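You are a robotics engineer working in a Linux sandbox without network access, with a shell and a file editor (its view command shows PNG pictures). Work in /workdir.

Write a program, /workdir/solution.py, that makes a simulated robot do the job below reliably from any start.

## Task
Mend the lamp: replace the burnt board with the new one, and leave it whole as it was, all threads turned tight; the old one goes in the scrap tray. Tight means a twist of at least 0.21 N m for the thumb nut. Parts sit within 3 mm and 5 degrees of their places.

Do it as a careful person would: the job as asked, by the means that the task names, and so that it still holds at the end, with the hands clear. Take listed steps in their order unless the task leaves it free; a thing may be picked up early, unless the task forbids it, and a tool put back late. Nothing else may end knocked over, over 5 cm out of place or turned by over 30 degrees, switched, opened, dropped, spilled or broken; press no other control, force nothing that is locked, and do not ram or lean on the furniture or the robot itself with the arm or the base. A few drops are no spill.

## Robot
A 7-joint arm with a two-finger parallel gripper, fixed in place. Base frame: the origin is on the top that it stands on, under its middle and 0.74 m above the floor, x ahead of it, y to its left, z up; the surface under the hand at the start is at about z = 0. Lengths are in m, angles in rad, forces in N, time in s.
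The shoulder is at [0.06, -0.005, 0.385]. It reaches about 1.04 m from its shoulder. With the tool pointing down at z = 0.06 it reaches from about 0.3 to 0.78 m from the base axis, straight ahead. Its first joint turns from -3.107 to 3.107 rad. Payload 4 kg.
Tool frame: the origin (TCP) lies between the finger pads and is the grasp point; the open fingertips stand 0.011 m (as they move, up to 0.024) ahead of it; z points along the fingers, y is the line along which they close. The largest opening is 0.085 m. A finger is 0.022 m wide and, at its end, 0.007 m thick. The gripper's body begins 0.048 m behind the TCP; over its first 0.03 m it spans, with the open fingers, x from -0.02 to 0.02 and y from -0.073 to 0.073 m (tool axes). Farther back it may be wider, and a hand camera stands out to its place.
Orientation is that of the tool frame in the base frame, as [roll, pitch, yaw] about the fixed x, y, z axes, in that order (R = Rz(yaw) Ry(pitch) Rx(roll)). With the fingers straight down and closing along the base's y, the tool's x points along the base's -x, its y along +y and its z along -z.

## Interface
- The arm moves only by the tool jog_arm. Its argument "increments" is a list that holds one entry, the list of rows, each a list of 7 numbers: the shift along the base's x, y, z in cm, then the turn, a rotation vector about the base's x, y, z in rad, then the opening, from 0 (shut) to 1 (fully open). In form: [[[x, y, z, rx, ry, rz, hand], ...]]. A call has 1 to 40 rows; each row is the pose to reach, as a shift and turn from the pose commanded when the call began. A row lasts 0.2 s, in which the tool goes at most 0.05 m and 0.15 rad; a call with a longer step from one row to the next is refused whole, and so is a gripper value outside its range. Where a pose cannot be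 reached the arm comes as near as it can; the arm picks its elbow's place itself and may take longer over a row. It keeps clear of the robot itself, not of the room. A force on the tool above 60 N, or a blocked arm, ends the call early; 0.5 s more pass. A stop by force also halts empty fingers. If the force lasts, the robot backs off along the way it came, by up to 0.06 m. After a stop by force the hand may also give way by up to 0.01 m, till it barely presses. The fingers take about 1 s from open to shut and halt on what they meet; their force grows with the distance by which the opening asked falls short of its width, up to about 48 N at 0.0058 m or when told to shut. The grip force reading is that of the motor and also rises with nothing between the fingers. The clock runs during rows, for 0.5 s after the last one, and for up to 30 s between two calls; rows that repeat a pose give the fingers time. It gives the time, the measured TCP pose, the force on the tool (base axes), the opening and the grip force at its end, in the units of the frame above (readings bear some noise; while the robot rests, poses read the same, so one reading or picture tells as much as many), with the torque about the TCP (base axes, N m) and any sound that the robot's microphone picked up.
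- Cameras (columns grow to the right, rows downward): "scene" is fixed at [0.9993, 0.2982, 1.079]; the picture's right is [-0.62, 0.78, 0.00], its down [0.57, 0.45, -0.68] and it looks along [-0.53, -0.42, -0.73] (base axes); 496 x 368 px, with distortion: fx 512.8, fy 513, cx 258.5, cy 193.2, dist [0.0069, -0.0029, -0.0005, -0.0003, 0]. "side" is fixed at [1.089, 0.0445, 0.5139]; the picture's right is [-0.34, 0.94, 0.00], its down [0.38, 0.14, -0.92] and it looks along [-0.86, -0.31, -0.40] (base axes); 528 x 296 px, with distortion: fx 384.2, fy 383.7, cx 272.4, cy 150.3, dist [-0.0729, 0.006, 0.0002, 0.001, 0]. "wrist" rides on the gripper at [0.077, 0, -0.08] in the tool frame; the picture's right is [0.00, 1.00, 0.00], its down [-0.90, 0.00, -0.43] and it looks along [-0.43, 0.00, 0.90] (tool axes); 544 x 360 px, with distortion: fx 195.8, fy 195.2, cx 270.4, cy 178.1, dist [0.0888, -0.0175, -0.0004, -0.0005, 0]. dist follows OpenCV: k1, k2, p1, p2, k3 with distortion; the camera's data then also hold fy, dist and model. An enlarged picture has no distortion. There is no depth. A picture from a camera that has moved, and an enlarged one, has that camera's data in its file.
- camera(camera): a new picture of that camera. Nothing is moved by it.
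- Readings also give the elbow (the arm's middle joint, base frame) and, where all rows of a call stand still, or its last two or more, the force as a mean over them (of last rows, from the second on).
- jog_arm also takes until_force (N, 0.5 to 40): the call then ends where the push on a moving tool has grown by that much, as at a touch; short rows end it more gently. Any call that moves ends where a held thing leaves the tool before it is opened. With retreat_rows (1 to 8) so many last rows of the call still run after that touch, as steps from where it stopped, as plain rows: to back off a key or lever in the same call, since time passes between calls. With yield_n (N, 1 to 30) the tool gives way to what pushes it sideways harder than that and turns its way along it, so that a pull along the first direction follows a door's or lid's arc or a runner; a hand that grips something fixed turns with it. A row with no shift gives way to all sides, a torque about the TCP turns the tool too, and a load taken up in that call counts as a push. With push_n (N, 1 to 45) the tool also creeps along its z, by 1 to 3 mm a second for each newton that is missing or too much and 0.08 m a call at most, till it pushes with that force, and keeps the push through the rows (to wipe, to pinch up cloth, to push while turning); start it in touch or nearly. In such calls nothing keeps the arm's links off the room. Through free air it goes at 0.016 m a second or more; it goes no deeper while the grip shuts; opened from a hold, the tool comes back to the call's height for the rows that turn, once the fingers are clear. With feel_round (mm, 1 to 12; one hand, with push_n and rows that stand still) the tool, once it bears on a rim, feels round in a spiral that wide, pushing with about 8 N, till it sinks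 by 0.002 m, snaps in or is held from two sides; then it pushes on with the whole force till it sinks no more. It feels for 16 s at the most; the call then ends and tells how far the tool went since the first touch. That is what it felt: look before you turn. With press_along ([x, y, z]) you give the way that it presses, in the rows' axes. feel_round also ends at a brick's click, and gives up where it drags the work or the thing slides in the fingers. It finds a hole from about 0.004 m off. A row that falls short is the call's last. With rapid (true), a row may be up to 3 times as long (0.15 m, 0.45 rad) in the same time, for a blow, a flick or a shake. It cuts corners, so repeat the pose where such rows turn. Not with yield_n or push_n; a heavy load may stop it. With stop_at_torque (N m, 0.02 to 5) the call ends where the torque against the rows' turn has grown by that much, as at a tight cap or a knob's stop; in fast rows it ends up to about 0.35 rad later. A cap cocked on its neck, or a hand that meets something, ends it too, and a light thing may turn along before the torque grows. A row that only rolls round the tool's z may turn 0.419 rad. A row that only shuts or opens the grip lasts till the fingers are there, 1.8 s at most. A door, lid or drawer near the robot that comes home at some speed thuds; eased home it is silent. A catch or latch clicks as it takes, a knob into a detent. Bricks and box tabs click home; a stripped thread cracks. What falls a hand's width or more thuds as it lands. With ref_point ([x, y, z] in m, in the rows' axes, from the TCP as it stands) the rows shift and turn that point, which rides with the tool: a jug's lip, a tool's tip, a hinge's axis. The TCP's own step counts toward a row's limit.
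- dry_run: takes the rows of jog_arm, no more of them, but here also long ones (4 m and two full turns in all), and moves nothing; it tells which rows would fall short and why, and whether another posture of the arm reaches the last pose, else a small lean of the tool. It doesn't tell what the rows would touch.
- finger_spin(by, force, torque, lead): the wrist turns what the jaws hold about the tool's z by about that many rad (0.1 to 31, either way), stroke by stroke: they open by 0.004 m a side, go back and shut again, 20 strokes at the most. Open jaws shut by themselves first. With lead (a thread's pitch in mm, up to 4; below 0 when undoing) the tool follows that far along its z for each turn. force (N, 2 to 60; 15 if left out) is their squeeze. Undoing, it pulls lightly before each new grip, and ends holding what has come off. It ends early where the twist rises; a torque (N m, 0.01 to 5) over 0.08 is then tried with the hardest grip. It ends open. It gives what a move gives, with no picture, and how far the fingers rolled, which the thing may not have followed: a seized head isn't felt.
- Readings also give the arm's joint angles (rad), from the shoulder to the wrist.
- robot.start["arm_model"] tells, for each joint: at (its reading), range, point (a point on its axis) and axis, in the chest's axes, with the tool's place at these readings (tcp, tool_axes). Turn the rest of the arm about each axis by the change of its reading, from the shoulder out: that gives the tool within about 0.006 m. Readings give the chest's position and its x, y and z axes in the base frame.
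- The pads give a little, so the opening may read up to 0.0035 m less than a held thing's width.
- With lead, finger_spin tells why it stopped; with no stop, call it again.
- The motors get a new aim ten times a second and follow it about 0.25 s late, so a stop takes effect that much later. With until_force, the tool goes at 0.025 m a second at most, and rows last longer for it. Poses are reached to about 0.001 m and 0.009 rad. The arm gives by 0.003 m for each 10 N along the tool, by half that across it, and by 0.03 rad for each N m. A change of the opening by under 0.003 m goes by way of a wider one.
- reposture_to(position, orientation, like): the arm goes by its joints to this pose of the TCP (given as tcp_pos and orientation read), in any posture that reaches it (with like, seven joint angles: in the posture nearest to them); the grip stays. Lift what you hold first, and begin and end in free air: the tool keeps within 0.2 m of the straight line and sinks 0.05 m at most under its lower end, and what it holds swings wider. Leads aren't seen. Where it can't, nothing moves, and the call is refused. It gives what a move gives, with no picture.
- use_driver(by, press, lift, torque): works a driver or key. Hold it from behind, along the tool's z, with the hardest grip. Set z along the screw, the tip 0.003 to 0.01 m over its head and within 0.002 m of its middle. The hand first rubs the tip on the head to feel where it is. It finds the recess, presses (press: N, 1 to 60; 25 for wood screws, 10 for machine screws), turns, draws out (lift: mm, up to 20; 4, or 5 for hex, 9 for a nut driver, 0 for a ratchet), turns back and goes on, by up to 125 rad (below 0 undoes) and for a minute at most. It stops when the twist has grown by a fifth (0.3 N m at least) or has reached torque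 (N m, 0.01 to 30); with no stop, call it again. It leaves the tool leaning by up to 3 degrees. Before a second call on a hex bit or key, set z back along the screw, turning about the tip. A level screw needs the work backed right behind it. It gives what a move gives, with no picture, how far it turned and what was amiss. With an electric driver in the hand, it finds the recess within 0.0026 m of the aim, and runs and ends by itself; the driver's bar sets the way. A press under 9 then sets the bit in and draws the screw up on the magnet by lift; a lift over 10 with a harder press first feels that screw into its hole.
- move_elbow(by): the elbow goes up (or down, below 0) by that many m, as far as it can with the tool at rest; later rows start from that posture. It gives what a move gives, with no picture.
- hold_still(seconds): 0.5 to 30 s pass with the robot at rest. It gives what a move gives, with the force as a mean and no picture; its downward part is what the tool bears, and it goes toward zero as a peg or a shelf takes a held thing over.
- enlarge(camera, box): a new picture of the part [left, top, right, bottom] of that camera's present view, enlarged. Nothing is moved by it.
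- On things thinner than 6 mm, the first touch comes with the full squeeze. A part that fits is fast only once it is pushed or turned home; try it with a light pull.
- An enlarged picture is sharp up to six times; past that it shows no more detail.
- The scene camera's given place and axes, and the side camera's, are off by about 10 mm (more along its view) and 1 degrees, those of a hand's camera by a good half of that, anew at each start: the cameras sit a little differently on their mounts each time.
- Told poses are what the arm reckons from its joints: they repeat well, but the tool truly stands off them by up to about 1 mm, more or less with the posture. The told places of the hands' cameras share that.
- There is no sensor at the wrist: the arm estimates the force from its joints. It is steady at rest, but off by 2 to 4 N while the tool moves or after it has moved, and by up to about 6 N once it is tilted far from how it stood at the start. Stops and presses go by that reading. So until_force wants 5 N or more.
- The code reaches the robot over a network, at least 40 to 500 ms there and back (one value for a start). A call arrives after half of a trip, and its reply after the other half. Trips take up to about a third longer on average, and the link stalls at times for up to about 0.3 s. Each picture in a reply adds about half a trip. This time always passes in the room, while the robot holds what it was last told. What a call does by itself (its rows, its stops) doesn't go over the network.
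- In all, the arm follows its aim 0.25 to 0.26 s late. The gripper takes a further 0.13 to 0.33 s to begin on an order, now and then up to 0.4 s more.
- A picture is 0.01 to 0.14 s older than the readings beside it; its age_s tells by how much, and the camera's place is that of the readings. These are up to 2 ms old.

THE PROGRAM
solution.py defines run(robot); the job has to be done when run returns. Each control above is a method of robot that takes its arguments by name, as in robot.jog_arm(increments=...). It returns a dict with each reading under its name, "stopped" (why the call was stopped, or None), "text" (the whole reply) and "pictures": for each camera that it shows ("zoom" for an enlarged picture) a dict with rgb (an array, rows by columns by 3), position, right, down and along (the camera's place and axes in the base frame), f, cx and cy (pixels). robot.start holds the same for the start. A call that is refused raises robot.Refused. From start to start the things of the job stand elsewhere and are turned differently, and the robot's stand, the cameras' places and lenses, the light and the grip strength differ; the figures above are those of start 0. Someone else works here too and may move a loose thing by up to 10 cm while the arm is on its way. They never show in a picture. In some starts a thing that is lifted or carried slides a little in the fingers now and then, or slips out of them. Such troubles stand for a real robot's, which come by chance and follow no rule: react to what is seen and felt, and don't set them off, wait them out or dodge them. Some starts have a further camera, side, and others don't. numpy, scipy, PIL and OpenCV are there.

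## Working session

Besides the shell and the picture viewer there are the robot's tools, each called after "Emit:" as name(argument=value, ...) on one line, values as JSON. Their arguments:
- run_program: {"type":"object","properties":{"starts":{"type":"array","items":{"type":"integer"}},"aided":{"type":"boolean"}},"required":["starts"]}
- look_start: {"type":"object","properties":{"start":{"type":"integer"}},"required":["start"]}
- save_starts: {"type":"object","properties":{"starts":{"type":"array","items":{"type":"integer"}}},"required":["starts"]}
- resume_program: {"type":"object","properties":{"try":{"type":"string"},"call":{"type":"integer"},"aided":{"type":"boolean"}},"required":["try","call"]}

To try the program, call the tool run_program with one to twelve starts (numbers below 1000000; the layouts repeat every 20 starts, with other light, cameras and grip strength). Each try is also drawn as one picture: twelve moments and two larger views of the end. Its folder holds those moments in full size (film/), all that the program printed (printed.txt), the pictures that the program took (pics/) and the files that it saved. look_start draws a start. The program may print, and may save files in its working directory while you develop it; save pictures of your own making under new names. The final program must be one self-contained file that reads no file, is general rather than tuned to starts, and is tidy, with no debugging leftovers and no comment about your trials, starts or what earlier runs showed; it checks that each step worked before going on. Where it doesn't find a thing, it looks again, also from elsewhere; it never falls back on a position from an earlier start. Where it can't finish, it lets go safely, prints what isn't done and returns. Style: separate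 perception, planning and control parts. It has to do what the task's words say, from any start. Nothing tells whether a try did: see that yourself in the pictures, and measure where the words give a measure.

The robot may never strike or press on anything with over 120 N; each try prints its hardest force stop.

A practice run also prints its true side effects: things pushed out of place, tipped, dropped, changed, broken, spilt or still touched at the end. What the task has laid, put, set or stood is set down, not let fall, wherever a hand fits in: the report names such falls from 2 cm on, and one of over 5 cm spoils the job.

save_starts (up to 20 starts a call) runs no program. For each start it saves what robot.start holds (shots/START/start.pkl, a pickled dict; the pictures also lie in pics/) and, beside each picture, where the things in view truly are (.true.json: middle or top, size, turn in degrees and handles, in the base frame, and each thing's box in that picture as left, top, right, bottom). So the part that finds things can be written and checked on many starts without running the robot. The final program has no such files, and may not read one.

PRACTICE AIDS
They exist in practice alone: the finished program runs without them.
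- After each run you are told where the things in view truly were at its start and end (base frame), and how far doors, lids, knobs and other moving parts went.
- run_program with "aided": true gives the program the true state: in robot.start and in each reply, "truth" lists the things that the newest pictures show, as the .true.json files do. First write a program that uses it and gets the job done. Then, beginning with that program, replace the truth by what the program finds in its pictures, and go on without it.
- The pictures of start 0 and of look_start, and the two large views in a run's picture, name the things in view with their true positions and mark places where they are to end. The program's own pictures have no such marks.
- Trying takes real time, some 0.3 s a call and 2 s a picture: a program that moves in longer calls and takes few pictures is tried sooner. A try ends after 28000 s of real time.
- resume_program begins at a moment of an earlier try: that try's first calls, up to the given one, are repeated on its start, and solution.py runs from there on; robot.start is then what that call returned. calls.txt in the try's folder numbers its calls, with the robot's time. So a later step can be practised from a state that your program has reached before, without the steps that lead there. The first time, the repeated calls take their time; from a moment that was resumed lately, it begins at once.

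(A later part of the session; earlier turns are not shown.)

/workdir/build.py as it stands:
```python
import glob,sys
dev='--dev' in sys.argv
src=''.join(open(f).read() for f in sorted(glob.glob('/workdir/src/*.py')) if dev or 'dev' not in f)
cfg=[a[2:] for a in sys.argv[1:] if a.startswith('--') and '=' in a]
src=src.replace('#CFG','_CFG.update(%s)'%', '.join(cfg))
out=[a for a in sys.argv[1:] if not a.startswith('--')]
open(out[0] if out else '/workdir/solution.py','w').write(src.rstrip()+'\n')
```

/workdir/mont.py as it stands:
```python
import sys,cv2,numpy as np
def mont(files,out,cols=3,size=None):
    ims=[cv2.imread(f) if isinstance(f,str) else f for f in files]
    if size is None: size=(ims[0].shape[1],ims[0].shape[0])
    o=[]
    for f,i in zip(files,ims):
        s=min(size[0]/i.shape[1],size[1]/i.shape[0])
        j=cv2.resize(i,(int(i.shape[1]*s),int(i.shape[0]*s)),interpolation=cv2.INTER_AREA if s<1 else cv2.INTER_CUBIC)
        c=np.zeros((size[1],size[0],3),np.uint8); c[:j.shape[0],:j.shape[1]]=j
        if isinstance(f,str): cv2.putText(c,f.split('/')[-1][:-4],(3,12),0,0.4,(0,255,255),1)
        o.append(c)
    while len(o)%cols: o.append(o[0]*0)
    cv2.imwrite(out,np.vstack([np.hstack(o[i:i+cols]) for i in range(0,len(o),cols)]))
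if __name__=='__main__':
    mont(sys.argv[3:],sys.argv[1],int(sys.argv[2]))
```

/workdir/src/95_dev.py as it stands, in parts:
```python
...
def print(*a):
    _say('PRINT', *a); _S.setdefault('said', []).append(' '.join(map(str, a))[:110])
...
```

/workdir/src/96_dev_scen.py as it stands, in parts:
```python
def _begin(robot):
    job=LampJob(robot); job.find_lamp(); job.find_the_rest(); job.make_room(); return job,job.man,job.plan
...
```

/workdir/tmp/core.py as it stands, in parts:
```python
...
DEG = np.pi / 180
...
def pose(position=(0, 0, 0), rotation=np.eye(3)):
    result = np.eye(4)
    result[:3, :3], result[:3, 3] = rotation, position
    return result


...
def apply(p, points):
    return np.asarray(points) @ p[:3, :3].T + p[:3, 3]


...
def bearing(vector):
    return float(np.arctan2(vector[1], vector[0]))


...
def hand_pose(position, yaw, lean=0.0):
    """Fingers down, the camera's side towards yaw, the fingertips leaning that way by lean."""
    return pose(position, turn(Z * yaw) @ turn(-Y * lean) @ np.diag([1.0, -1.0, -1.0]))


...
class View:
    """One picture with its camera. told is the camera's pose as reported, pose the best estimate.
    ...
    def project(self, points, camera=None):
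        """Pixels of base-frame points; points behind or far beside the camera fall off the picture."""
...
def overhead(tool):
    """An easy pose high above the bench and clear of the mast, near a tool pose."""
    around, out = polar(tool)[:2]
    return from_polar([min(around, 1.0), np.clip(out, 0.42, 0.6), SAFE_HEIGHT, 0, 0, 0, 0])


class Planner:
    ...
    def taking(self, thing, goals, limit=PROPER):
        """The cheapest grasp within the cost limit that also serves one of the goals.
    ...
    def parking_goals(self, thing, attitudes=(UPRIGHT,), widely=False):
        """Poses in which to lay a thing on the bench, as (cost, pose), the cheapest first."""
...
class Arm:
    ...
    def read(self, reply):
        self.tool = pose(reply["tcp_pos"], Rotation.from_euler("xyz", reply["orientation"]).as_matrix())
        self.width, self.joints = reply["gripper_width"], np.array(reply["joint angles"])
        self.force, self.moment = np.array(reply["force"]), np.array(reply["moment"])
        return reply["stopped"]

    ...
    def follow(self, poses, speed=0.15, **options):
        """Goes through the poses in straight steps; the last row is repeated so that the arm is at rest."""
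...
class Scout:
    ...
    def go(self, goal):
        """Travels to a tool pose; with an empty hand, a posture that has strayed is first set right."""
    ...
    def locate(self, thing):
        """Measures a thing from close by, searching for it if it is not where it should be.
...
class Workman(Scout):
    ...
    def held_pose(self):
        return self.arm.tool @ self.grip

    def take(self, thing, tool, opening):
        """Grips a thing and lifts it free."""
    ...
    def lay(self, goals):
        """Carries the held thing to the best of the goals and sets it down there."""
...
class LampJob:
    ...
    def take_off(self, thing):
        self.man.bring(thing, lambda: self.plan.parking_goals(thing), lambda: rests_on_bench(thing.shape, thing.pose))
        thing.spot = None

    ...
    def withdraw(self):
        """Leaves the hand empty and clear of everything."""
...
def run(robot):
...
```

View /workdir/runs/023_start63/film.png

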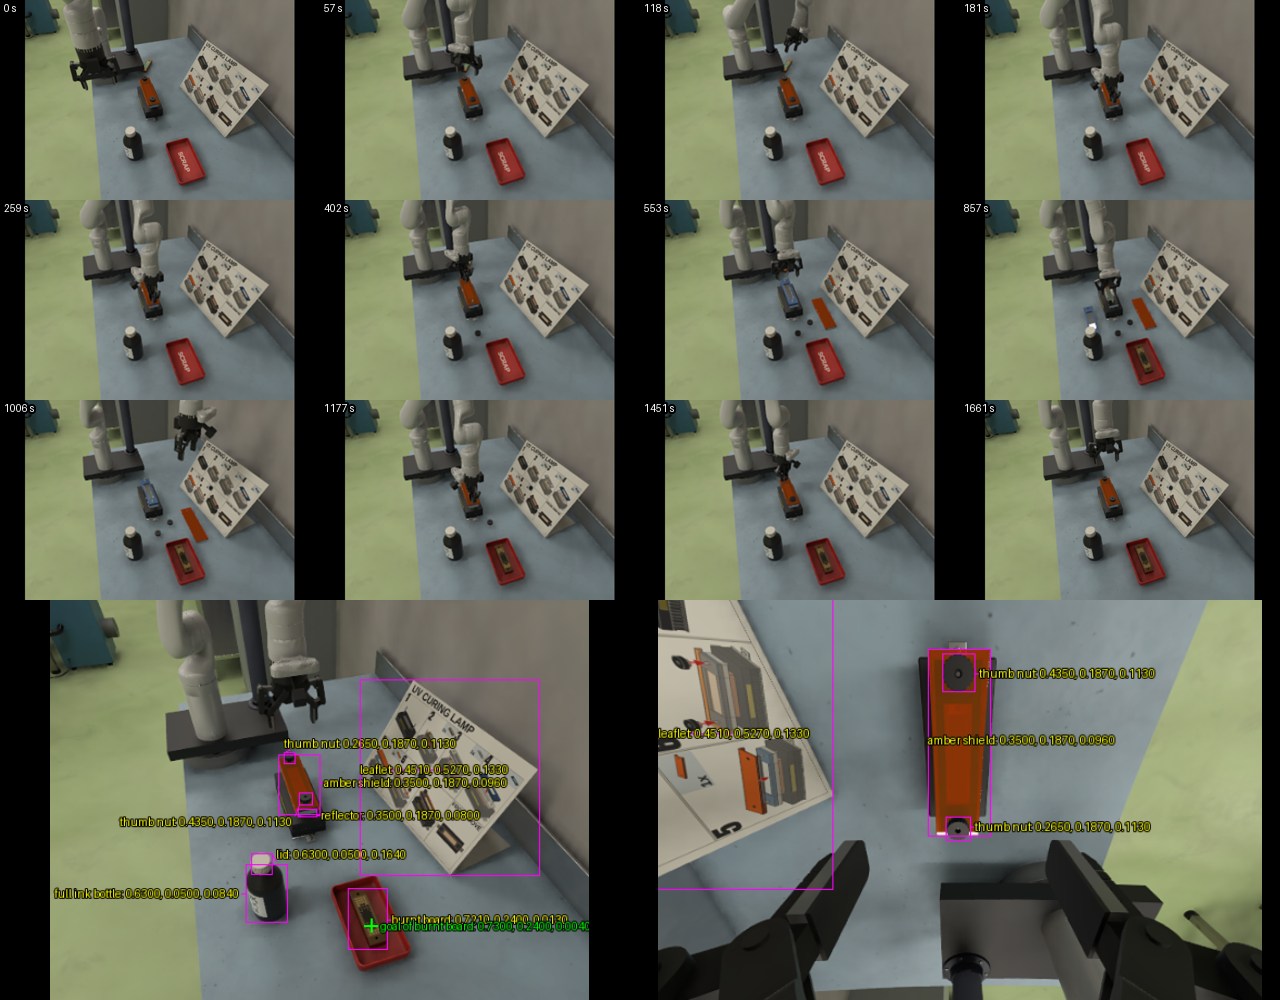

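```bash
cd /workdir && cp solution.py bak/solution_023.py && ls runs/023_start63 | head; ls runs/023_start63/pics | tail -8; ls runs/023_start63/film
```

```text
calls.txt
film
film.png
pics
printed.txt
solution.py
954_zoom.json
954_zoom.png
977_wrist.json
977_wrist.png
978_zoom.json
978_zoom.png
981_wrist.json
981_wrist.png
00_0s.png
01_57s.png
02_118s.png
03_181s.png
04_259s.png
05_402s.png
06_553s.png
07_857s.png
08_1006s.png
09_1177s.png
10_1451s.png
11_1661s.png
```

```bash
cd /workdir && for s in 65 66 71; do echo == $s; grep -n -i "left the tool\|thud" runs/023_start$s/calls.txt | cut -c1-220; done; head -c 600 runs/023_start65/calls.txt; cat t22.py; cat t9.py | head -30
```

```text
== 65
== 66
== 71
1 1.0 s jog_arm
2 7.8 s reposture_to
3 8.2 s camera
4 11.8 s jog_arm
5 12.0 s camera
6 14.2 s jog_arm
7 14.3 s camera
8 17.3 s jog_arm
9 17.4 s camera
10 21.4 s jog_arm
11 21.6 s camera
12 23.5 s jog_arm
13 23.7 s camera
14 36.4 s jog_arm
15 37.4 s jog_arm
16 37.5 s camera
17 41.1 s jog_arm
18 42.2 s jog_arm
19 44.7 s reposture_to
20 48.6 s jog_arm
21 49.6 s jog_arm
22 49.7 s camera
23 64.2 s jog_arm
24 65.5 s jog_arm
25 66.5 s jog_arm
26 66.6 s camera
27 71.0 s jog_arm
28 72.0 s jog_arm
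29 72.1 s camera
30 72.4 s enlarge
31 74.6 s jog_arm
32 76.5 s jog_arm
33 77.6 s jog_arm
34 77.8 s camera
3import sys,re,glob,pickle,numpy as np
names={'NEW_BOARD':'board','BURNT_BOARD':'burnt board','REFLECTOR':'reflector','WINDOW':'lamp window','SHIELD':'amber shield','NUT':'thumb nut'}
for d in sorted(sum((glob.glob('runs/'+p+'*') for p in sys.argv[1:]),[])):
    try: L=open(d+'/log.txt').read().split('\n')
    except FileNotFoundError: continue
    ev=[]; cur=None; thing=None
    for l in L:
        m=re.match(r'\[(\d+) (\d+)s\] (.*)',l)
        if not m: continue
        n,t,s=int(m[1]),int(m[2]),m[3]
        k=re.match(r'take (.*?) \(',s)
        if k: thing=k[1]
        if 'INJECTED DROP' in s or 'left the tool' in s:
            z=float(s.split(',')[-1].strip(' ]'))*1000 if 'INJ' in s else float(re.search(r' z([\d.]+)',s)[1])
            if cur: ev.append(cur)
            cur=dict(n=n,t=t,thing=thing,z=z,kind='inj' if 'INJ' in s else 'NAT',tr=0,seen=None,end=None,st=0,takes=0)
        elif cur and cur['end'] is None:
            if s.startswith('study'): cur['st']+=1
            if k and k[1]==cur['thing']: cur['takes']+=1
            if 'PRINT Trying' in s and 'slipped' not in s: cur['tr']+=1
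            c=re.search(r'confirm \w+ \(([-\d. ]+) y[-\d.]+ t([\d.]+)\) q([\d.]+) \d (err.*?tilt \w+)?',s)
            if c and cur['seen'] is None: cur['seen']=(c[1],c[2],c[3],(c[4] or '').replace('  ',' '))
            if (k and k[1]!=cur['thing']) or s.startswith(('run_down','tighten')): cur['end']=t
    if cur: ev.append(cur)
    for e in ev: print(d[5:8],d[14:],'%4d'%e['n'],e['kind'],'%-10s'%e['thing'][:10],'z%3.0f'%e['z'],'st%d tk%d tr%d'%(e['st'],e['takes'],e['tr']),'%5s'%(e['end']-e['t'] if e['end'] else '-'),' '.join(e['seen']) if e['seen'] else '')
from dev import *
# usage: t9.py run:call run:call ...
ims=[];cache={}
for a in sys.argv[1:]:
    r,n=a.split(':'); n=int(n)
    R=cache.setdefault(r,None) or Run(r); cache[r]=R
    try: im=R.show(n)
    except IndexError: im=draw(R.view(n),[],1)
    cv2.putText(im,a,(5,20),0,0.6,(0,255,255),1); ims.append(im)
c=4 if len(ims)>9 else 3 if len(ims)>4 else 2
mont(ims,'tmp/m.png',c,(476,320) if c==4 else (620,410))
```

View /workdir/runs/023_start65/film.png

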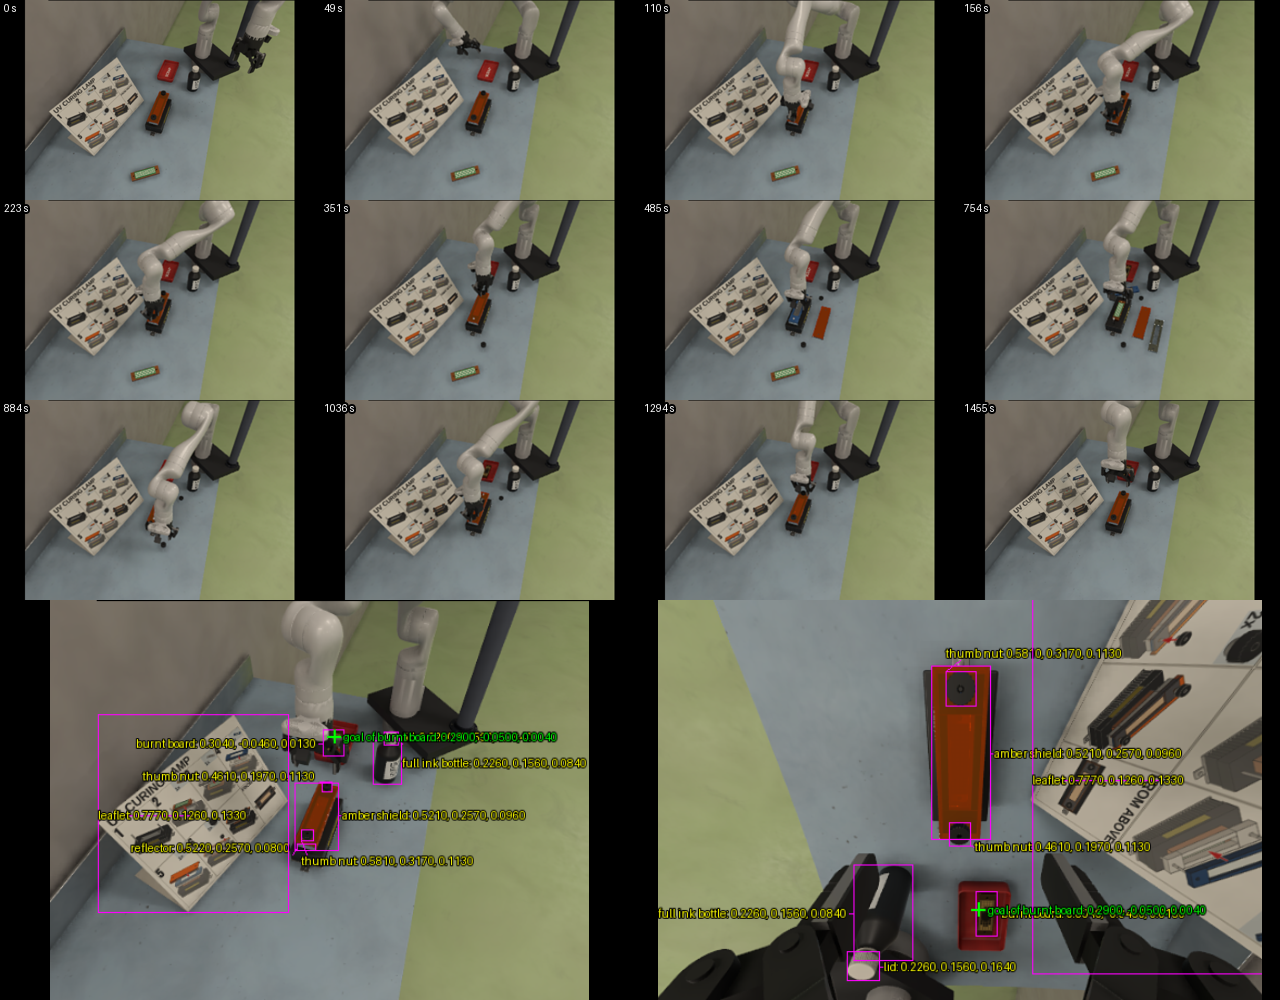

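```bash
cd /workdir && cat dev.py | head -60; cat exp.py; cat src/96_dev_scen.py
```

```text
import subprocess,json,pickle,glob,os,time
subprocess.run(['python3','/workdir/build.py','/workdir/tmp/core.py'])
import sys; sys.path.insert(0,'/workdir/tmp')
from core import *
from mont import mont
np.set_printoptions(precision=4,suppress=True,linewidth=180)
MOUNT=pose((0.077,0,-0.08),Rotation.from_matrix(np.array([[0,1,0],[-0.9021,0,-0.4315],[-0.4315,0,0.9021]]).T).as_matrix())
def loadpic(path):
    d=json.load(open(path[:-4]+'.json')); d['rgb']=cv2.imread(path)[:,:,::-1].copy(); return d
def load(path,err=np.eye(4),opening=None):
    v=View(loadpic(path))
    if 'wrist' in path or opening is not None:
        v.pose=v.told@err; v.tool=v.told@inverse(MOUNT)
        if opening is not None: v=v.without([apply(v.tool,s) for s in finger_solids(opening)])
    return v
def draw(v,things,k=2,shade=True):
    im=v.rgb[:,:,::-1].copy()
    if shade: im=im*(0.6+0.4*v.open[:,:,None])+np.array([40,0,40])*(1-v.open[:,:,None])
    im=cv2.resize(np.clip(im,0,255).astype(np.uint8),None,fx=k,fy=k,interpolation=cv2.INTER_CUBIC)
    for sh,pl in things:
        idx,px,n,o=visible_wires(sh,pl,v)
        for p,oo in zip(px,o): cv2.circle(im,tuple(int(round(c)) for c in ((p+0.5)*k-0.5)*8),8,(0,255,0) if oo else (255,255,0),-1,cv2.LINE_AA,3)
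    return im
def desc(p):
    return 'p=%s yaw=%.2f tilt=%.2f'%(np.round(p[:3,3]*1000,2),bearing(p[:3,0])/DEG,angle_between(p[:3,2],Z)/DEG)
def twist(p): return np.r_[p[:3,3]*1000,Rotation.from_matrix(p[:3,:3]).as_rotvec()/DEG].round(2)
import core
class Run:
    def __init__(s,name):
        s.dir=f'/workdir/runs/{name}'; s.st=pickle.load(open(s.dir+'/state.pkl','rb')); s.log=s.st['log']; s.lamp=s.st['lamp']
    def path(s,n):
        if not hasattr(s,'pm'):
            calls=[int(l.split()[0]) for l in open(s.dir+'/calls.txt') if l.split()[-1] in ('camera','enlarge')]
            fs=sorted((f for f in glob.glob(s.dir+'/pics/*.png') if not os.path.basename(f).startswith('000_')),key=lambda f:int(os.path.basename(f).split('_')[0]))
            if len(calls)!=len(fs): print('picture count differs',len(calls),len(fs))
            s.pm=dict(zip(calls[-len(fs):],fs))
        return s.pm[max(k for k in s.pm if k<=n)]
    def view(s,n,w=0.085):
        p=s.path(n); v=View(loadpic(p),s.st['tone'] if ('wrist' in p or 'zoom' in p) else None)
        if 'wrist' in p or 'zoom' in p:
            v.pose=v.told@s.st['err']; v.tool=v.told@inverse(WRIST_MOUNT); v=v.without([apply(v.tool,x) for x in finger_solids(w)])
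        return v
    def entry(s,n): return [e for e in s.log if e[0]==n][-1]
    def show(s,n,k=1):
        e=s.entry(n); v=s.view(n,e[6]); return draw(v,[(getattr(core,e[2]),e[4])] if e[4] is not None else [],k)
    def planner(s):
        P=Planner(); P.lamp=s.lamp; P.terrain.height=s.st['height'].astype(np.float32); P.terrain.bench=s.st['bench']
        sh={'shield':SHIELD,'window':WINDOW,'reflector':REFLECTOR,'burnt board':BURNT_BOARD,'new board':NEW_BOARD,'scrap tray':TRAY}
        for n,p,seat,spot in s.st['things']:
            t=Thing(n,sh.get(n,NUT),p); t.seat=seat; t.spot=spot; P.things.append(t)
        return P
    def map(s,k=3):
        P=s.planner(); h=P.surface(); im=cv2.applyColorMap((h/0.29*255).astype(np.uint8),cv2.COLORMAP_TURBO); im[(h==0)&P.terrain.bench]=(200,200,200); im[(h==0)&~P.terrain.bench]=(90,160,90)
        im=im[60:320,40:380][::-1,::-1]; return cv2.resize(im,None,fx=k,fy=k,interpolation=cv2.INTER_NEAREST)
def true_pose(e):
    names={'NEW_BOARD':'board','BURNT_BOARD':'burnt board','REFLECTOR':'reflector','WINDOW':'lamp window','SHIELD':'amber shield','NUT':'thumb nut'}
    c=[t for t in e[7] or [] if t['name']==names.get(e[2])]
    if not c or e[4] is None: return None
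    return min(c,key=lambda t:np.linalg.norm(t['centre']-e[4][:3,3]))
import sys,subprocess
# usage: exp.py script.py  -> solution.py = core + script
subprocess.run(['python3','build.py','tmp/core.py'])
open('solution.py','w').write(open('tmp/core.py').read()+'\n\n'+open(sys.argv[1]).read())


def _begin(robot):
    job=LampJob(robot); job.find_lamp(); job.find_the_rest(); job.make_room(); return job,job.man,job.plan
def _nuts(robot):
    job,man,plan=_begin(robot); a,b=job.nuts
    job.take_off(a); job.screw_on(a); job.fasten(b); job.fasten(a); job.fasten(b); job.inspect(); job.withdraw()
def _put(job,thing,atts):
    man,plan=job.man,job.plan
    man.locate(thing); goals=plan.parking_goals(thing,atts,True); man.take(thing,*plan.taking(thing,goals)); man.lay(goals); thing.lost=True
def _upright(job,thing):
    job.man.bring(thing,lambda:job.plan.parking_goals(thing),lambda:thing.pose[2,2]>.99 and thing.pose[2,3]<.02)
def _nutflip(robot):
    job,man,plan=_begin(robot); a,b=job.nuts
    job.take_off(a); side=[ON_SIDE @ turn(Z * spin) for spin in np.arange(4) * np.pi / 2]
    _put(job,a,side); _put(job,a,[turn(X*135*DEG)@turn(Z*k*np.pi/2) for k in range(4)]); job.fit(a); job.withdraw()
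def _barflip(robot):
    job,man,plan=_begin(robot); b=job.new
    for t in plan.things: t.spot=None
    for k in range(2):
        man.locate(b); b.pose=b.pose@pose(rotation=UPSIDE_DOWN) if b.pose[2,2]>0 else b.pose
        if k==0:
            real=man.confirm; fake=pose(rotation=UPSIDE_DOWN)
            def conf(thing,view):
                thing.pose=thing.pose@fake; r=real(thing,view); thing.pose=thing.pose@fake; return Sighting(r.pose@fake,r.quality)
            man.confirm=conf; man.check_grip=lambda:True
            g=plan.end_grasp(b,plan.surface(b))
            if not g: man.advance(b,[],0.4); man.locate(b); g=plan.end_grasp(b,plan.surface(b))
            man.turn_over(b,*g); del man.confirm, man.check_grip
        else: _upright(job,b)
    job.withdraw()
def _far(robot):
    job,man,plan=_begin(robot); b=job.new
    man.bring(b,lambda:plan.parking_goals(b),lambda:b.handled and .33<radius(b.pose[:3,3])<.68); job.withdraw()
```

```bash
cd /workdir && cat >> src/96_dev_scen.py <<'EOF'
def _zoomtop(job,thing,tag):
    man=job.man; man.locate(thing)
    for k,x in enumerate((-0.6,0,0.6)):
        pts=apply(thing.pose,thing.shape.corners*(0.42,1,1)+x*thing.shape.half[0]*X)
        px=man.cameras.latest.project(pts); lo=np.maximum(px.min(0)-6,0); hi=np.minimum(px.max(0)+6,(543,359))
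        r=man.cameras.robot.enlarge(camera='wrist',box=[int(v) for v in np.r_[lo,hi]])
        cv2.imwrite('top_%s_%d.png'%(tag,k),r['pictures']['zoom']['rgb'][:,:,::-1])
def _under(job,thing,tag):
    man,plan=job.man,job.plan; arm=man.arm; rob=man.cameras.robot
    man.locate(thing); goals=plan.parking_goals(thing); man.take(thing,*plan.taking(thing,goals))
    back=overhead(arm.tool); man.go(back)
    cam=View(rob.camera(camera='side')['pictures']['side']); eye=cam.pose[:3,3]
    at=np.array([0.66,-0.1,0.36]); show=hand_pose(at,bearing(eye-at),75*DEG)
    arm.follow([hand_pose(at,bearing(eye-at)),show],0.1)
    cam=View(rob.camera(camera='side')['pictures']['side']); px=cam.project(apply(man.held_pose(),thing.shape.corners))
    lo=np.maximum(px.min(0)-15,0); hi=np.minimum(px.max(0)+15,(527,295))
    r=rob.enlarge(camera='side',box=[int(v) for v in np.r_[lo,hi]]); cv2.imwrite('under_%s.png'%tag,r['pictures']['zoom']['rgb'][:,:,::-1])
    arm.follow([hand_pose(at,bearing(eye-at)),back],0.1); man.lay(goals)
def _faces(robot):
    job,man,plan=_begin(robot)
    _zoomtop(job,job.new,'new'); _under(job,job.new,'new')
    for t in job.nuts+job.covers: job.take_off(t)
    for t in job.covers[1:]: _zoomtop(job,t,t.name); _under(job,t,t.name)
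    _zoomtop(job,job.burnt,'burnt')
    job.withdraw()
EOF
python3 build.py --dev --scenario='"_faces"'
```

```text
(no output)
```

Emit:
run_program(starts=[0], aided=true)

```text
start 0: the program ran to its end; ended at 86 s after 42 calls; force stops 0; side effects: none; picture: runs/024_start0/film.png
truly, at the start (base frame, m): board middle [0.49, -0.325, 0.009], turned 53.0 degrees; reflector middle [0.5, -0.187, 0.08], turned -180.0 degrees; lamp window middle [0.5, -0.187, 0.093], turned -180.0 degrees; amber shield middle [0.5, -0.187, 0.096], turned -180.0 degrees; thumb nut middle [0.585, -0.187, 0.113], turned -180.0 degrees; thumb nut middle [0.415, -0.187, 0.113], turned -180.0 degrees; burnt board middle [0.5, -0.187, 0.064], turned -180.0 degrees; scrap top [0.12, -0.24, 0.004], turned -180.0 degrees; lid middle [0.22, -0.05, 0.164], turned 173.0 degrees; full ink bottle middle [0.22, -0.05, 0.084], turned 173.0 degrees
truly, at the end (base frame, m): board middle [0.534, -0.379, 0.009], turned 50.0 degrees; reflector middle [0.5, -0.187, 0.08], turned -180.0 degrees; lamp window middle [0.5, -0.187, 0.093], turned -180.0 degrees; amber shield middle [0.5, -0.187, 0.096], turned -180.0 degrees; thumb nut middle [0.585, -0.187, 0.113], turned -180.0 degrees; thumb nut middle [0.415, -0.187, 0.113], turned -180.0 degrees; burnt board middle [0.5, -0.187, 0.064], turned -180.0 degrees; scrap top [0.12, -0.24, 0.004], turned -180.0 degrees; leaflet middle [0.376, -0.538, 0.133], turned 172.0 degrees; scrap tray middle [0.12, -0.24, 0.015], turned -180.0 degrees; full ink bottle middle [0.22, -0.05, 0.084], turned 173.0 degrees; lid middle [0.22, -0.05, 0.164], turned 173.0 degrees
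    self.approach(thing, tool, opening)
    ~~~~~~~~~~~~~^^^^^^^^^^^^^^^^^^^^^^
  File "solution.py", line 1666, in approach
    raise Trouble(f"the {thing.name} is no longer where it was")
<run_path>.Trouble: the new board is no longer where it was

0 lines; last:
```

```bash
cd /workdir && sed -i "s/_under(job,job.new,'new')/job.persist(lambda:_under(job,job.new,'new'))/; s/_under(job,t,t.name)/job.persist(lambda:_under(job,t,t.name))/" src/96_dev_scen.py && python3 build.py --dev --scenario='"_faces"'
```

```text
(no output)
```

Emit:
run_program(starts=[0], aided=true)

```text
start 0: the program ran to its end; ended at 838 s after 461 calls; force stops 0; side effects: none; picture: runs/025_start0/film.png
truly, at the start (base frame, m): board middle [0.49, -0.325, 0.009], turned 53.0 degrees; reflector middle [0.5, -0.187, 0.08], turned -180.0 degrees; lamp window middle [0.5, -0.187, 0.093], turned -180.0 degrees; amber shield middle [0.5, -0.187, 0.096], turned -180.0 degrees; thumb nut middle [0.585, -0.187, 0.113], turned -180.0 degrees; thumb nut middle [0.415, -0.187, 0.113], turned -180.0 degrees; burnt board middle [0.5, -0.187, 0.064], turned -180.0 degrees; scrap top [0.12, -0.24, 0.004], turned -180.0 degrees; lid middle [0.22, -0.05, 0.164], turned 173.0 degrees; full ink bottle middle [0.22, -0.05, 0.084], turned 173.0 degrees
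truly, at the end (base frame, m): board middle [0.501, -0.321, 0.009], turned -150.0 degrees; reflector middle [0.454, 0.038, 0.007], turned 180.0 degrees; lamp window middle [0.32, -0.277, 0.006], turned 120.0 degrees; amber shield middle [0.499, -0.052, 0.007], turned -180.0 degrees; thumb nut middle [0.667, -0.112, 0.01], turned -135.0 degrees; thumb nut middle [0.337, -0.111, 0.01], turned -76.0 degrees; burnt board middle [0.5, -0.187, 0.064], turned -180.0 degrees; scrap top [0.12, -0.24, 0.004], turned -180.0 degrees; lid middle [0.22, -0.05, 0.164], turned 173.0 degrees; full ink bottle middle [0.22, -0.05, 0.084], turned 173.0 degrees; leaflet middle [0.376, -0.538, 0.133], turned 172.0 degrees
1 lines; last: Trying again: the new board is no longer where it was.
```

```bash
cd /workdir && cp bak/solution_023.py solution.py && ls runs/025_start0/*.png && python3 -c "
import cv2,glob,numpy as np
from mont import mont
d='runs/025_start0/'
fs=[d+f for f in ['top_new_0.png','top_new_1.png','top_new_2.png','under_new.png','top_window_0.png','top_window_1.png','top_window_2.png','under_window.png','top_reflector_0.png','top_reflector_1.png','top_reflector_2.png','under_reflector.png','top_burnt_0.png','top_burnt_1.png','top_burnt_2.png']]
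ims=[]
for f in fs:
    im=cv2.imread(f); s=min(440/im.shape[1],330/im.shape[0]); im=cv2.resize(im,None,fx=s,fy=s,interpolation=cv2.INTER_AREA); c=np.zeros((330,440,3),np.uint8); c[:im.shape[0],:im.shape[1]]=im; ims.append(c)
mont(ims,'tmp/m.png',4,(440,330))"
```

```text
runs/025_start0/film.png
runs/025_start0/top_burnt_0.png
runs/025_start0/top_burnt_1.png
runs/025_start0/top_burnt_2.png
runs/025_start0/top_new_0.png
runs/025_start0/top_new_1.png
runs/025_start0/top_new_2.png
runs/025_start0/top_reflector_0.png
runs/025_start0/top_reflector_1.png
runs/025_start0/top_reflector_2.png
runs/025_start0/top_window_0.png
runs/025_start0/top_window_1.png
runs/025_start0/top_window_2.png
runs/025_start0/under_new.png
runs/025_start0/under_reflector.png
runs/025_start0/under_window.png
```

View /workdir/tmp/m.png

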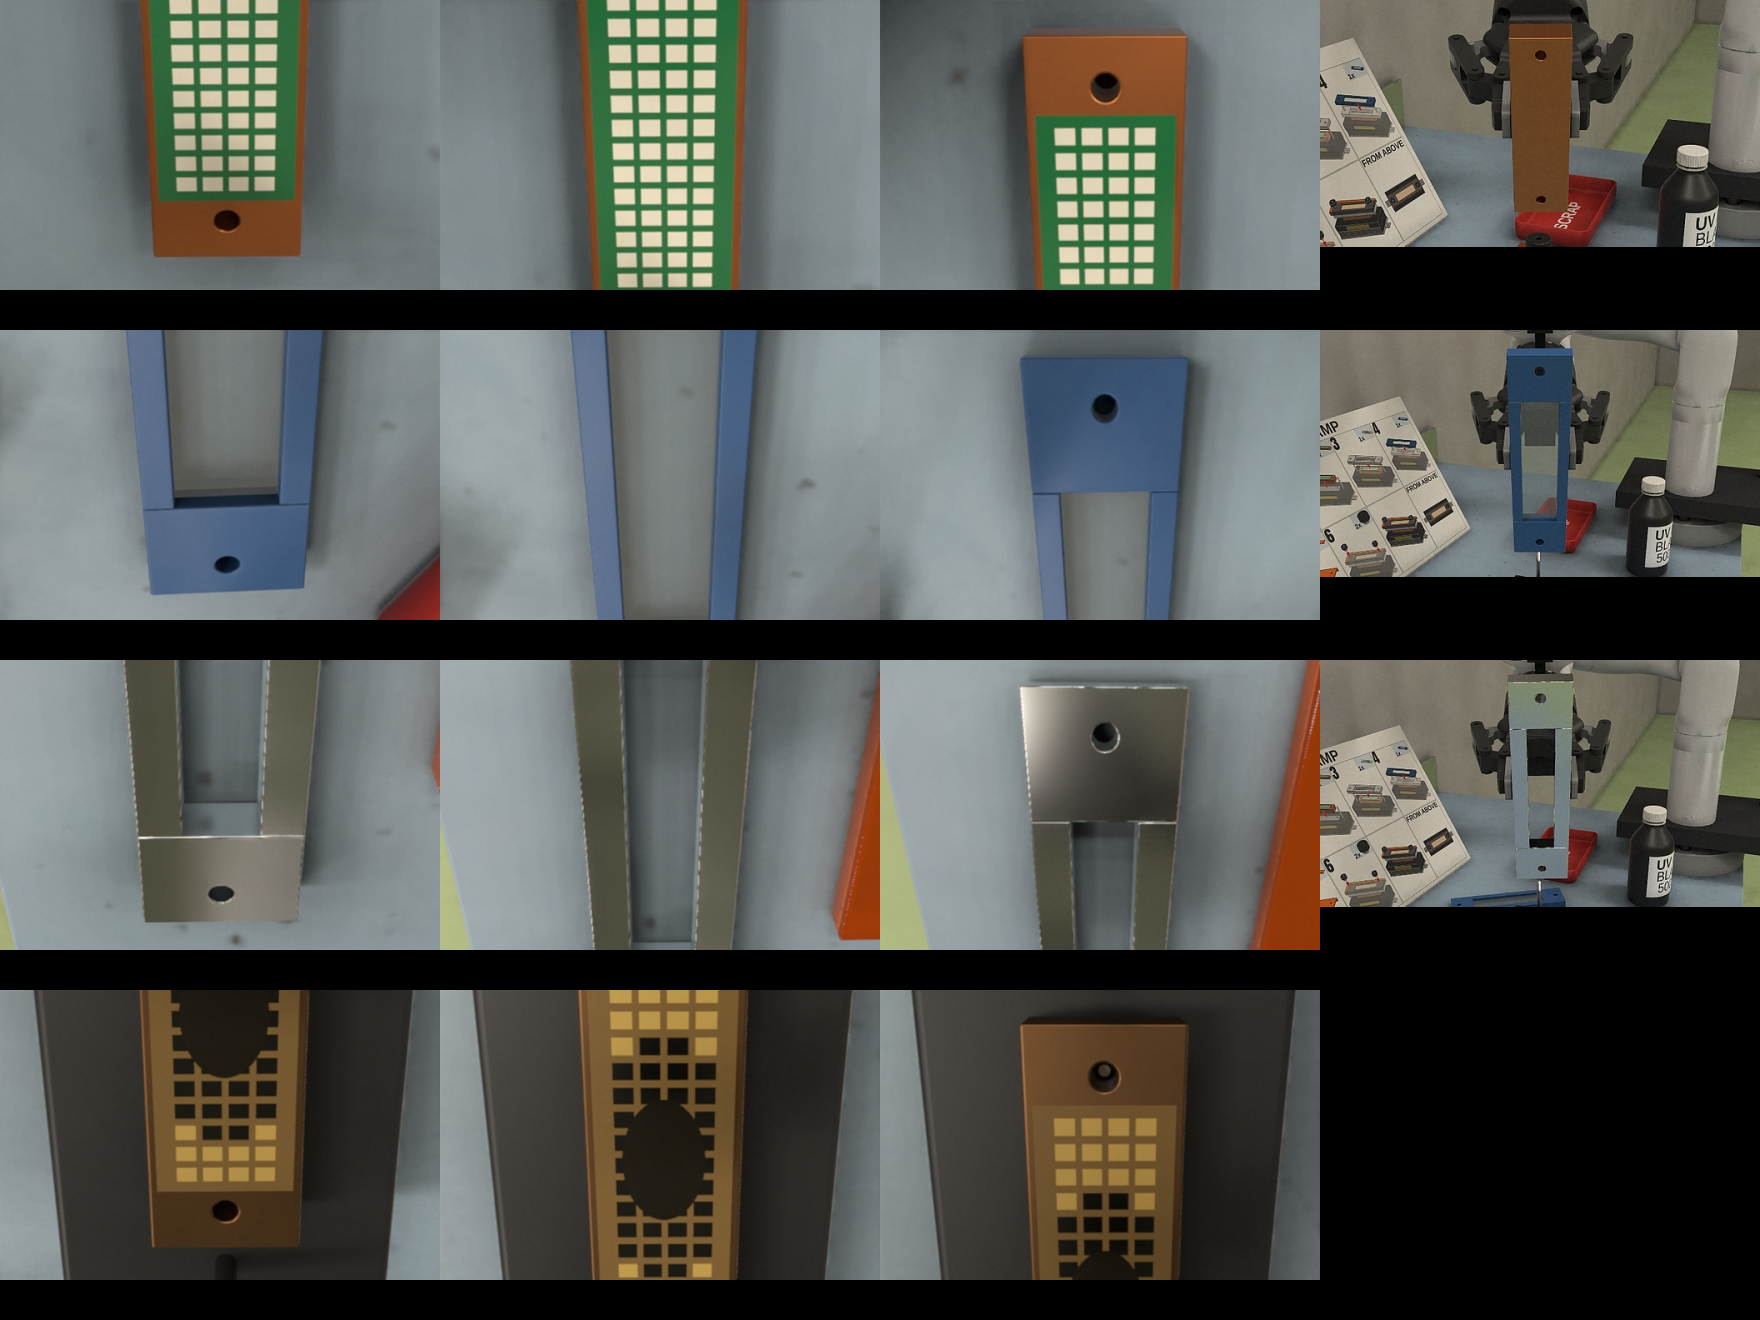

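```bash
cd /workdir && python3 -c "
import cv2,numpy as np
d='runs/025_start0/'
a=cv2.imread(d+'top_window_0.png'); b=cv2.imread(d+'under_window.png'); print(a.shape,b.shape)
h,w=a.shape[:2]; a=a[int(h*.45):int(h*.95),int(w*.28):int(w*.75)]
h,w=b.shape[:2]; b=b[int(h*.62):int(h*.92),int(w*.40):int(w*.60)]
f=lambda x:cv2.resize(np.clip(x*1.5,0,255).astype(np.uint8),(700,500),interpolation=cv2.INTER_CUBIC)
cv2.imwrite('tmp/m.png',np.hstack([f(a),f(b)]))"
```

```text
(358, 544, 3) (296, 528, 3)
```

View /workdir/tmp/m.png

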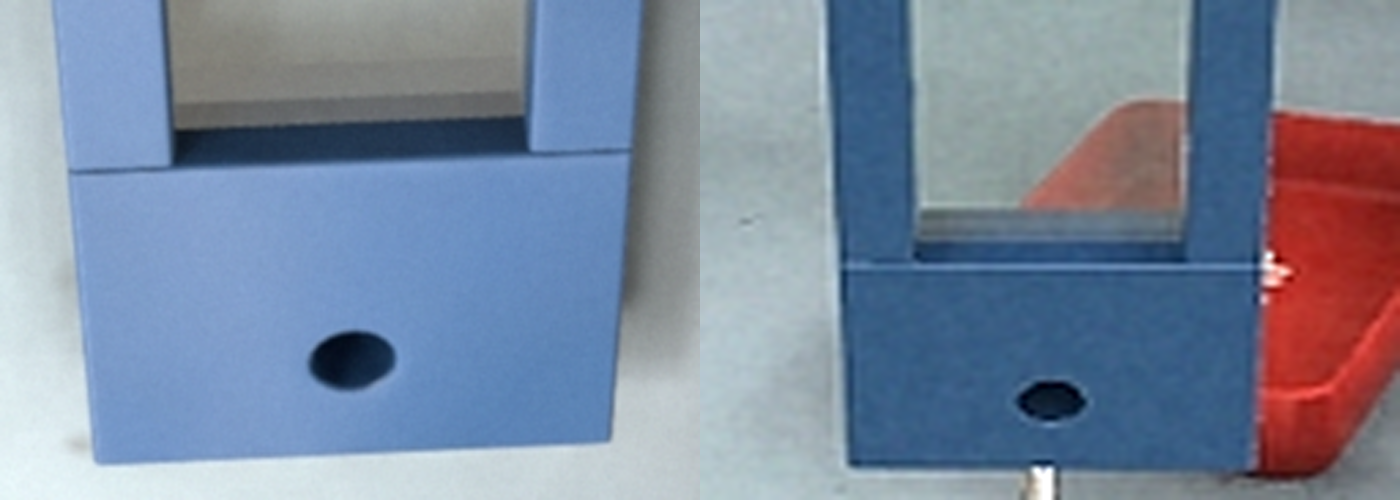

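```bash
cd /workdir && awk 'length>120 {print FILENAME":"FNR": "length}' src/[0-7]*.py | tr '\n' ' ' && cat > lint.py <<'EOF'
import ast,sys,collections,re,subprocess
subprocess.run(['python3','build.py','tmp/lint.py'])
src=open('tmp/lint.py').read(); t=ast.parse(src)
uses=collections.Counter(n.id for n in ast.walk(t) if isinstance(n,ast.Name) and isinstance(n.ctx,ast.Load))
attrs=collections.Counter(n.attr for n in ast.walk(t) if isinstance(n,ast.Attribute) and isinstance(n.ctx,ast.Load))
import builtins
top=set(dir(builtins))
for n in t.body:
    if isinstance(n,(ast.FunctionDef,ast.ClassDef)):
        top.add(n.name)
        if not uses[n.name] and n.name!='run': print('unused',n.name)
    elif isinstance(n,ast.Assign):
        for x in ast.walk(n):
            if isinstance(x,ast.Name) and isinstance(x.ctx,ast.Store):
                top.add(x.id)
                if not uses[x.id]: print('unused const',x.id)
    elif isinstance(n,(ast.Import,ast.ImportFrom)):
        for a in n.names:
            top.add(a.asname or a.name)
            if not uses[a.asname or a.name]: print('unused import',a.name)
for c in [n for n in t.body if isinstance(n,ast.ClassDef)]:
    for f in c.body:
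        if isinstance(f,ast.FunctionDef) and not f.name.startswith('__') and not attrs[f.name]: print('unused method',c.name,f.name)
for n in ast.walk(t):
    if isinstance(n,ast.Attribute) and isinstance(n.ctx,ast.Store) and not attrs[n.attr]: print('unread attr',n.attr)
fs=[n for n in t.body if isinstance(n,ast.FunctionDef)]+[f for c in t.body if isinstance(c,ast.ClassDef) for f in c.body if isinstance(f,ast.FunctionDef)]
for f in fs:
    st={n.id for n in ast.walk(f) if isinstance(n,ast.Name) and isinstance(n.ctx,ast.Store)}|{a.arg for a in ast.walk(f) if isinstance(a,ast.arg)}|{g.name for g in ast.walk(f) if isinstance(g,ast.FunctionDef) and g is not f}|{h.name for h in ast.walk(f) if isinstance(h,ast.ExceptHandler) and h.name}
    ld={n.id for n in ast.walk(f) if isinstance(n,ast.Name) and isinstance(n.ctx,ast.Load)}
    for x in st-ld-{'_','self'}: print('unused local',f.name,x)
    for x in ld-st-top: print('UNDEFINED',f.name,x)
    for x in (st&top)-{'_'}: print('shadows',f.name,x)
print('long',[(i+1,len(l)) for i,l in enumerate(src.split('\n')) if len(l)>120], 'lines',src.count('\n'))
EOF
echo; python3 lint.py | grep -v "^long"; cat edit.py
```

```text
src/10_models.py:95: 124 src/10_models.py:130: 126 src/10_models.py:156: 123 src/10_models.py:213: 133 src/20_vision.py:177: 121 src/20_vision.py:213: 121 src/25_colour.py:34: 121 src/25_colour.py:43: 124 src/25_colour.py:83: 126 src/25_colour.py:124: 126 src/30_recognise.py:57: 130 src/40_planning.py:123: 135 src/40_planning.py:175: 121 src/40_planning.py:199: 131 src/40_planning.py:215: 122 src/40_planning.py:240: 122 src/40_planning.py:321: 121 src/40_planning.py:323: 122 src/40_planning.py:325: 145 src/40_planning.py:347: 130 src/40_planning.py:349: 122 src/40_planning.py:353: 122 src/40_planning.py:423: 127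 src/40_planning.py:428: 127 src/40_planning.py:473: 124 src/40_planning.py:475: 123 src/50_control.py:23: 131 src/50_control.py:43: 126 src/60_scout.py:82: 124 src/60_scout.py:120: 134 src/65_hands.py:253: 122 src/70_job.py:54: 133 
unread attr force
shadows flat_pose x
shadows wrap angle
shadows heading angle
shadows bar_wires half
shadows frame_shape half
shadows board_shape half
shadows shield_shape half
shadows nut_shape angle
shadows nut_shape top
shadows tray_shape half
shadows finger_solids side
shadows visible_wires run
shadows edge_scores side
shadows likeness top
shadows find_flat angle
shadows lying half
shadows lying top
shadows grasps x
shadows push_points angle
shadows push_points x
shadows box half
shadows ring radius
shadows frame half
shadows project x
shadows close_up half
shadows seat_goals angle
shadows tray_goals x
shadows free_spots angle
shadows parking_goals angle
shadows parking_goals attitudes
shadows somersault half
shadows from_under_stand angle
shadows roll angle
shadows strain angle
shadows stations x
shadows lamp_hints angle
shadows find_lamp x
shadows make_room x
def sub(path, old, new):
    path='/workdir/src/'+path
    s=open(path).read()
    assert s.count(old)==1, (path, old, s.count(old))
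    open(path,'w').write(s.replace(old,new))
def between(path, a, b, new):
    path='/workdir/src/'+path
    s=open(path).read()
    assert s.count(a)==1, (a, s.count(a))
    i=s.index(a); j=s.index(b,i+1)
    open(path,'w').write(s[:i]+new+s[j:])
```

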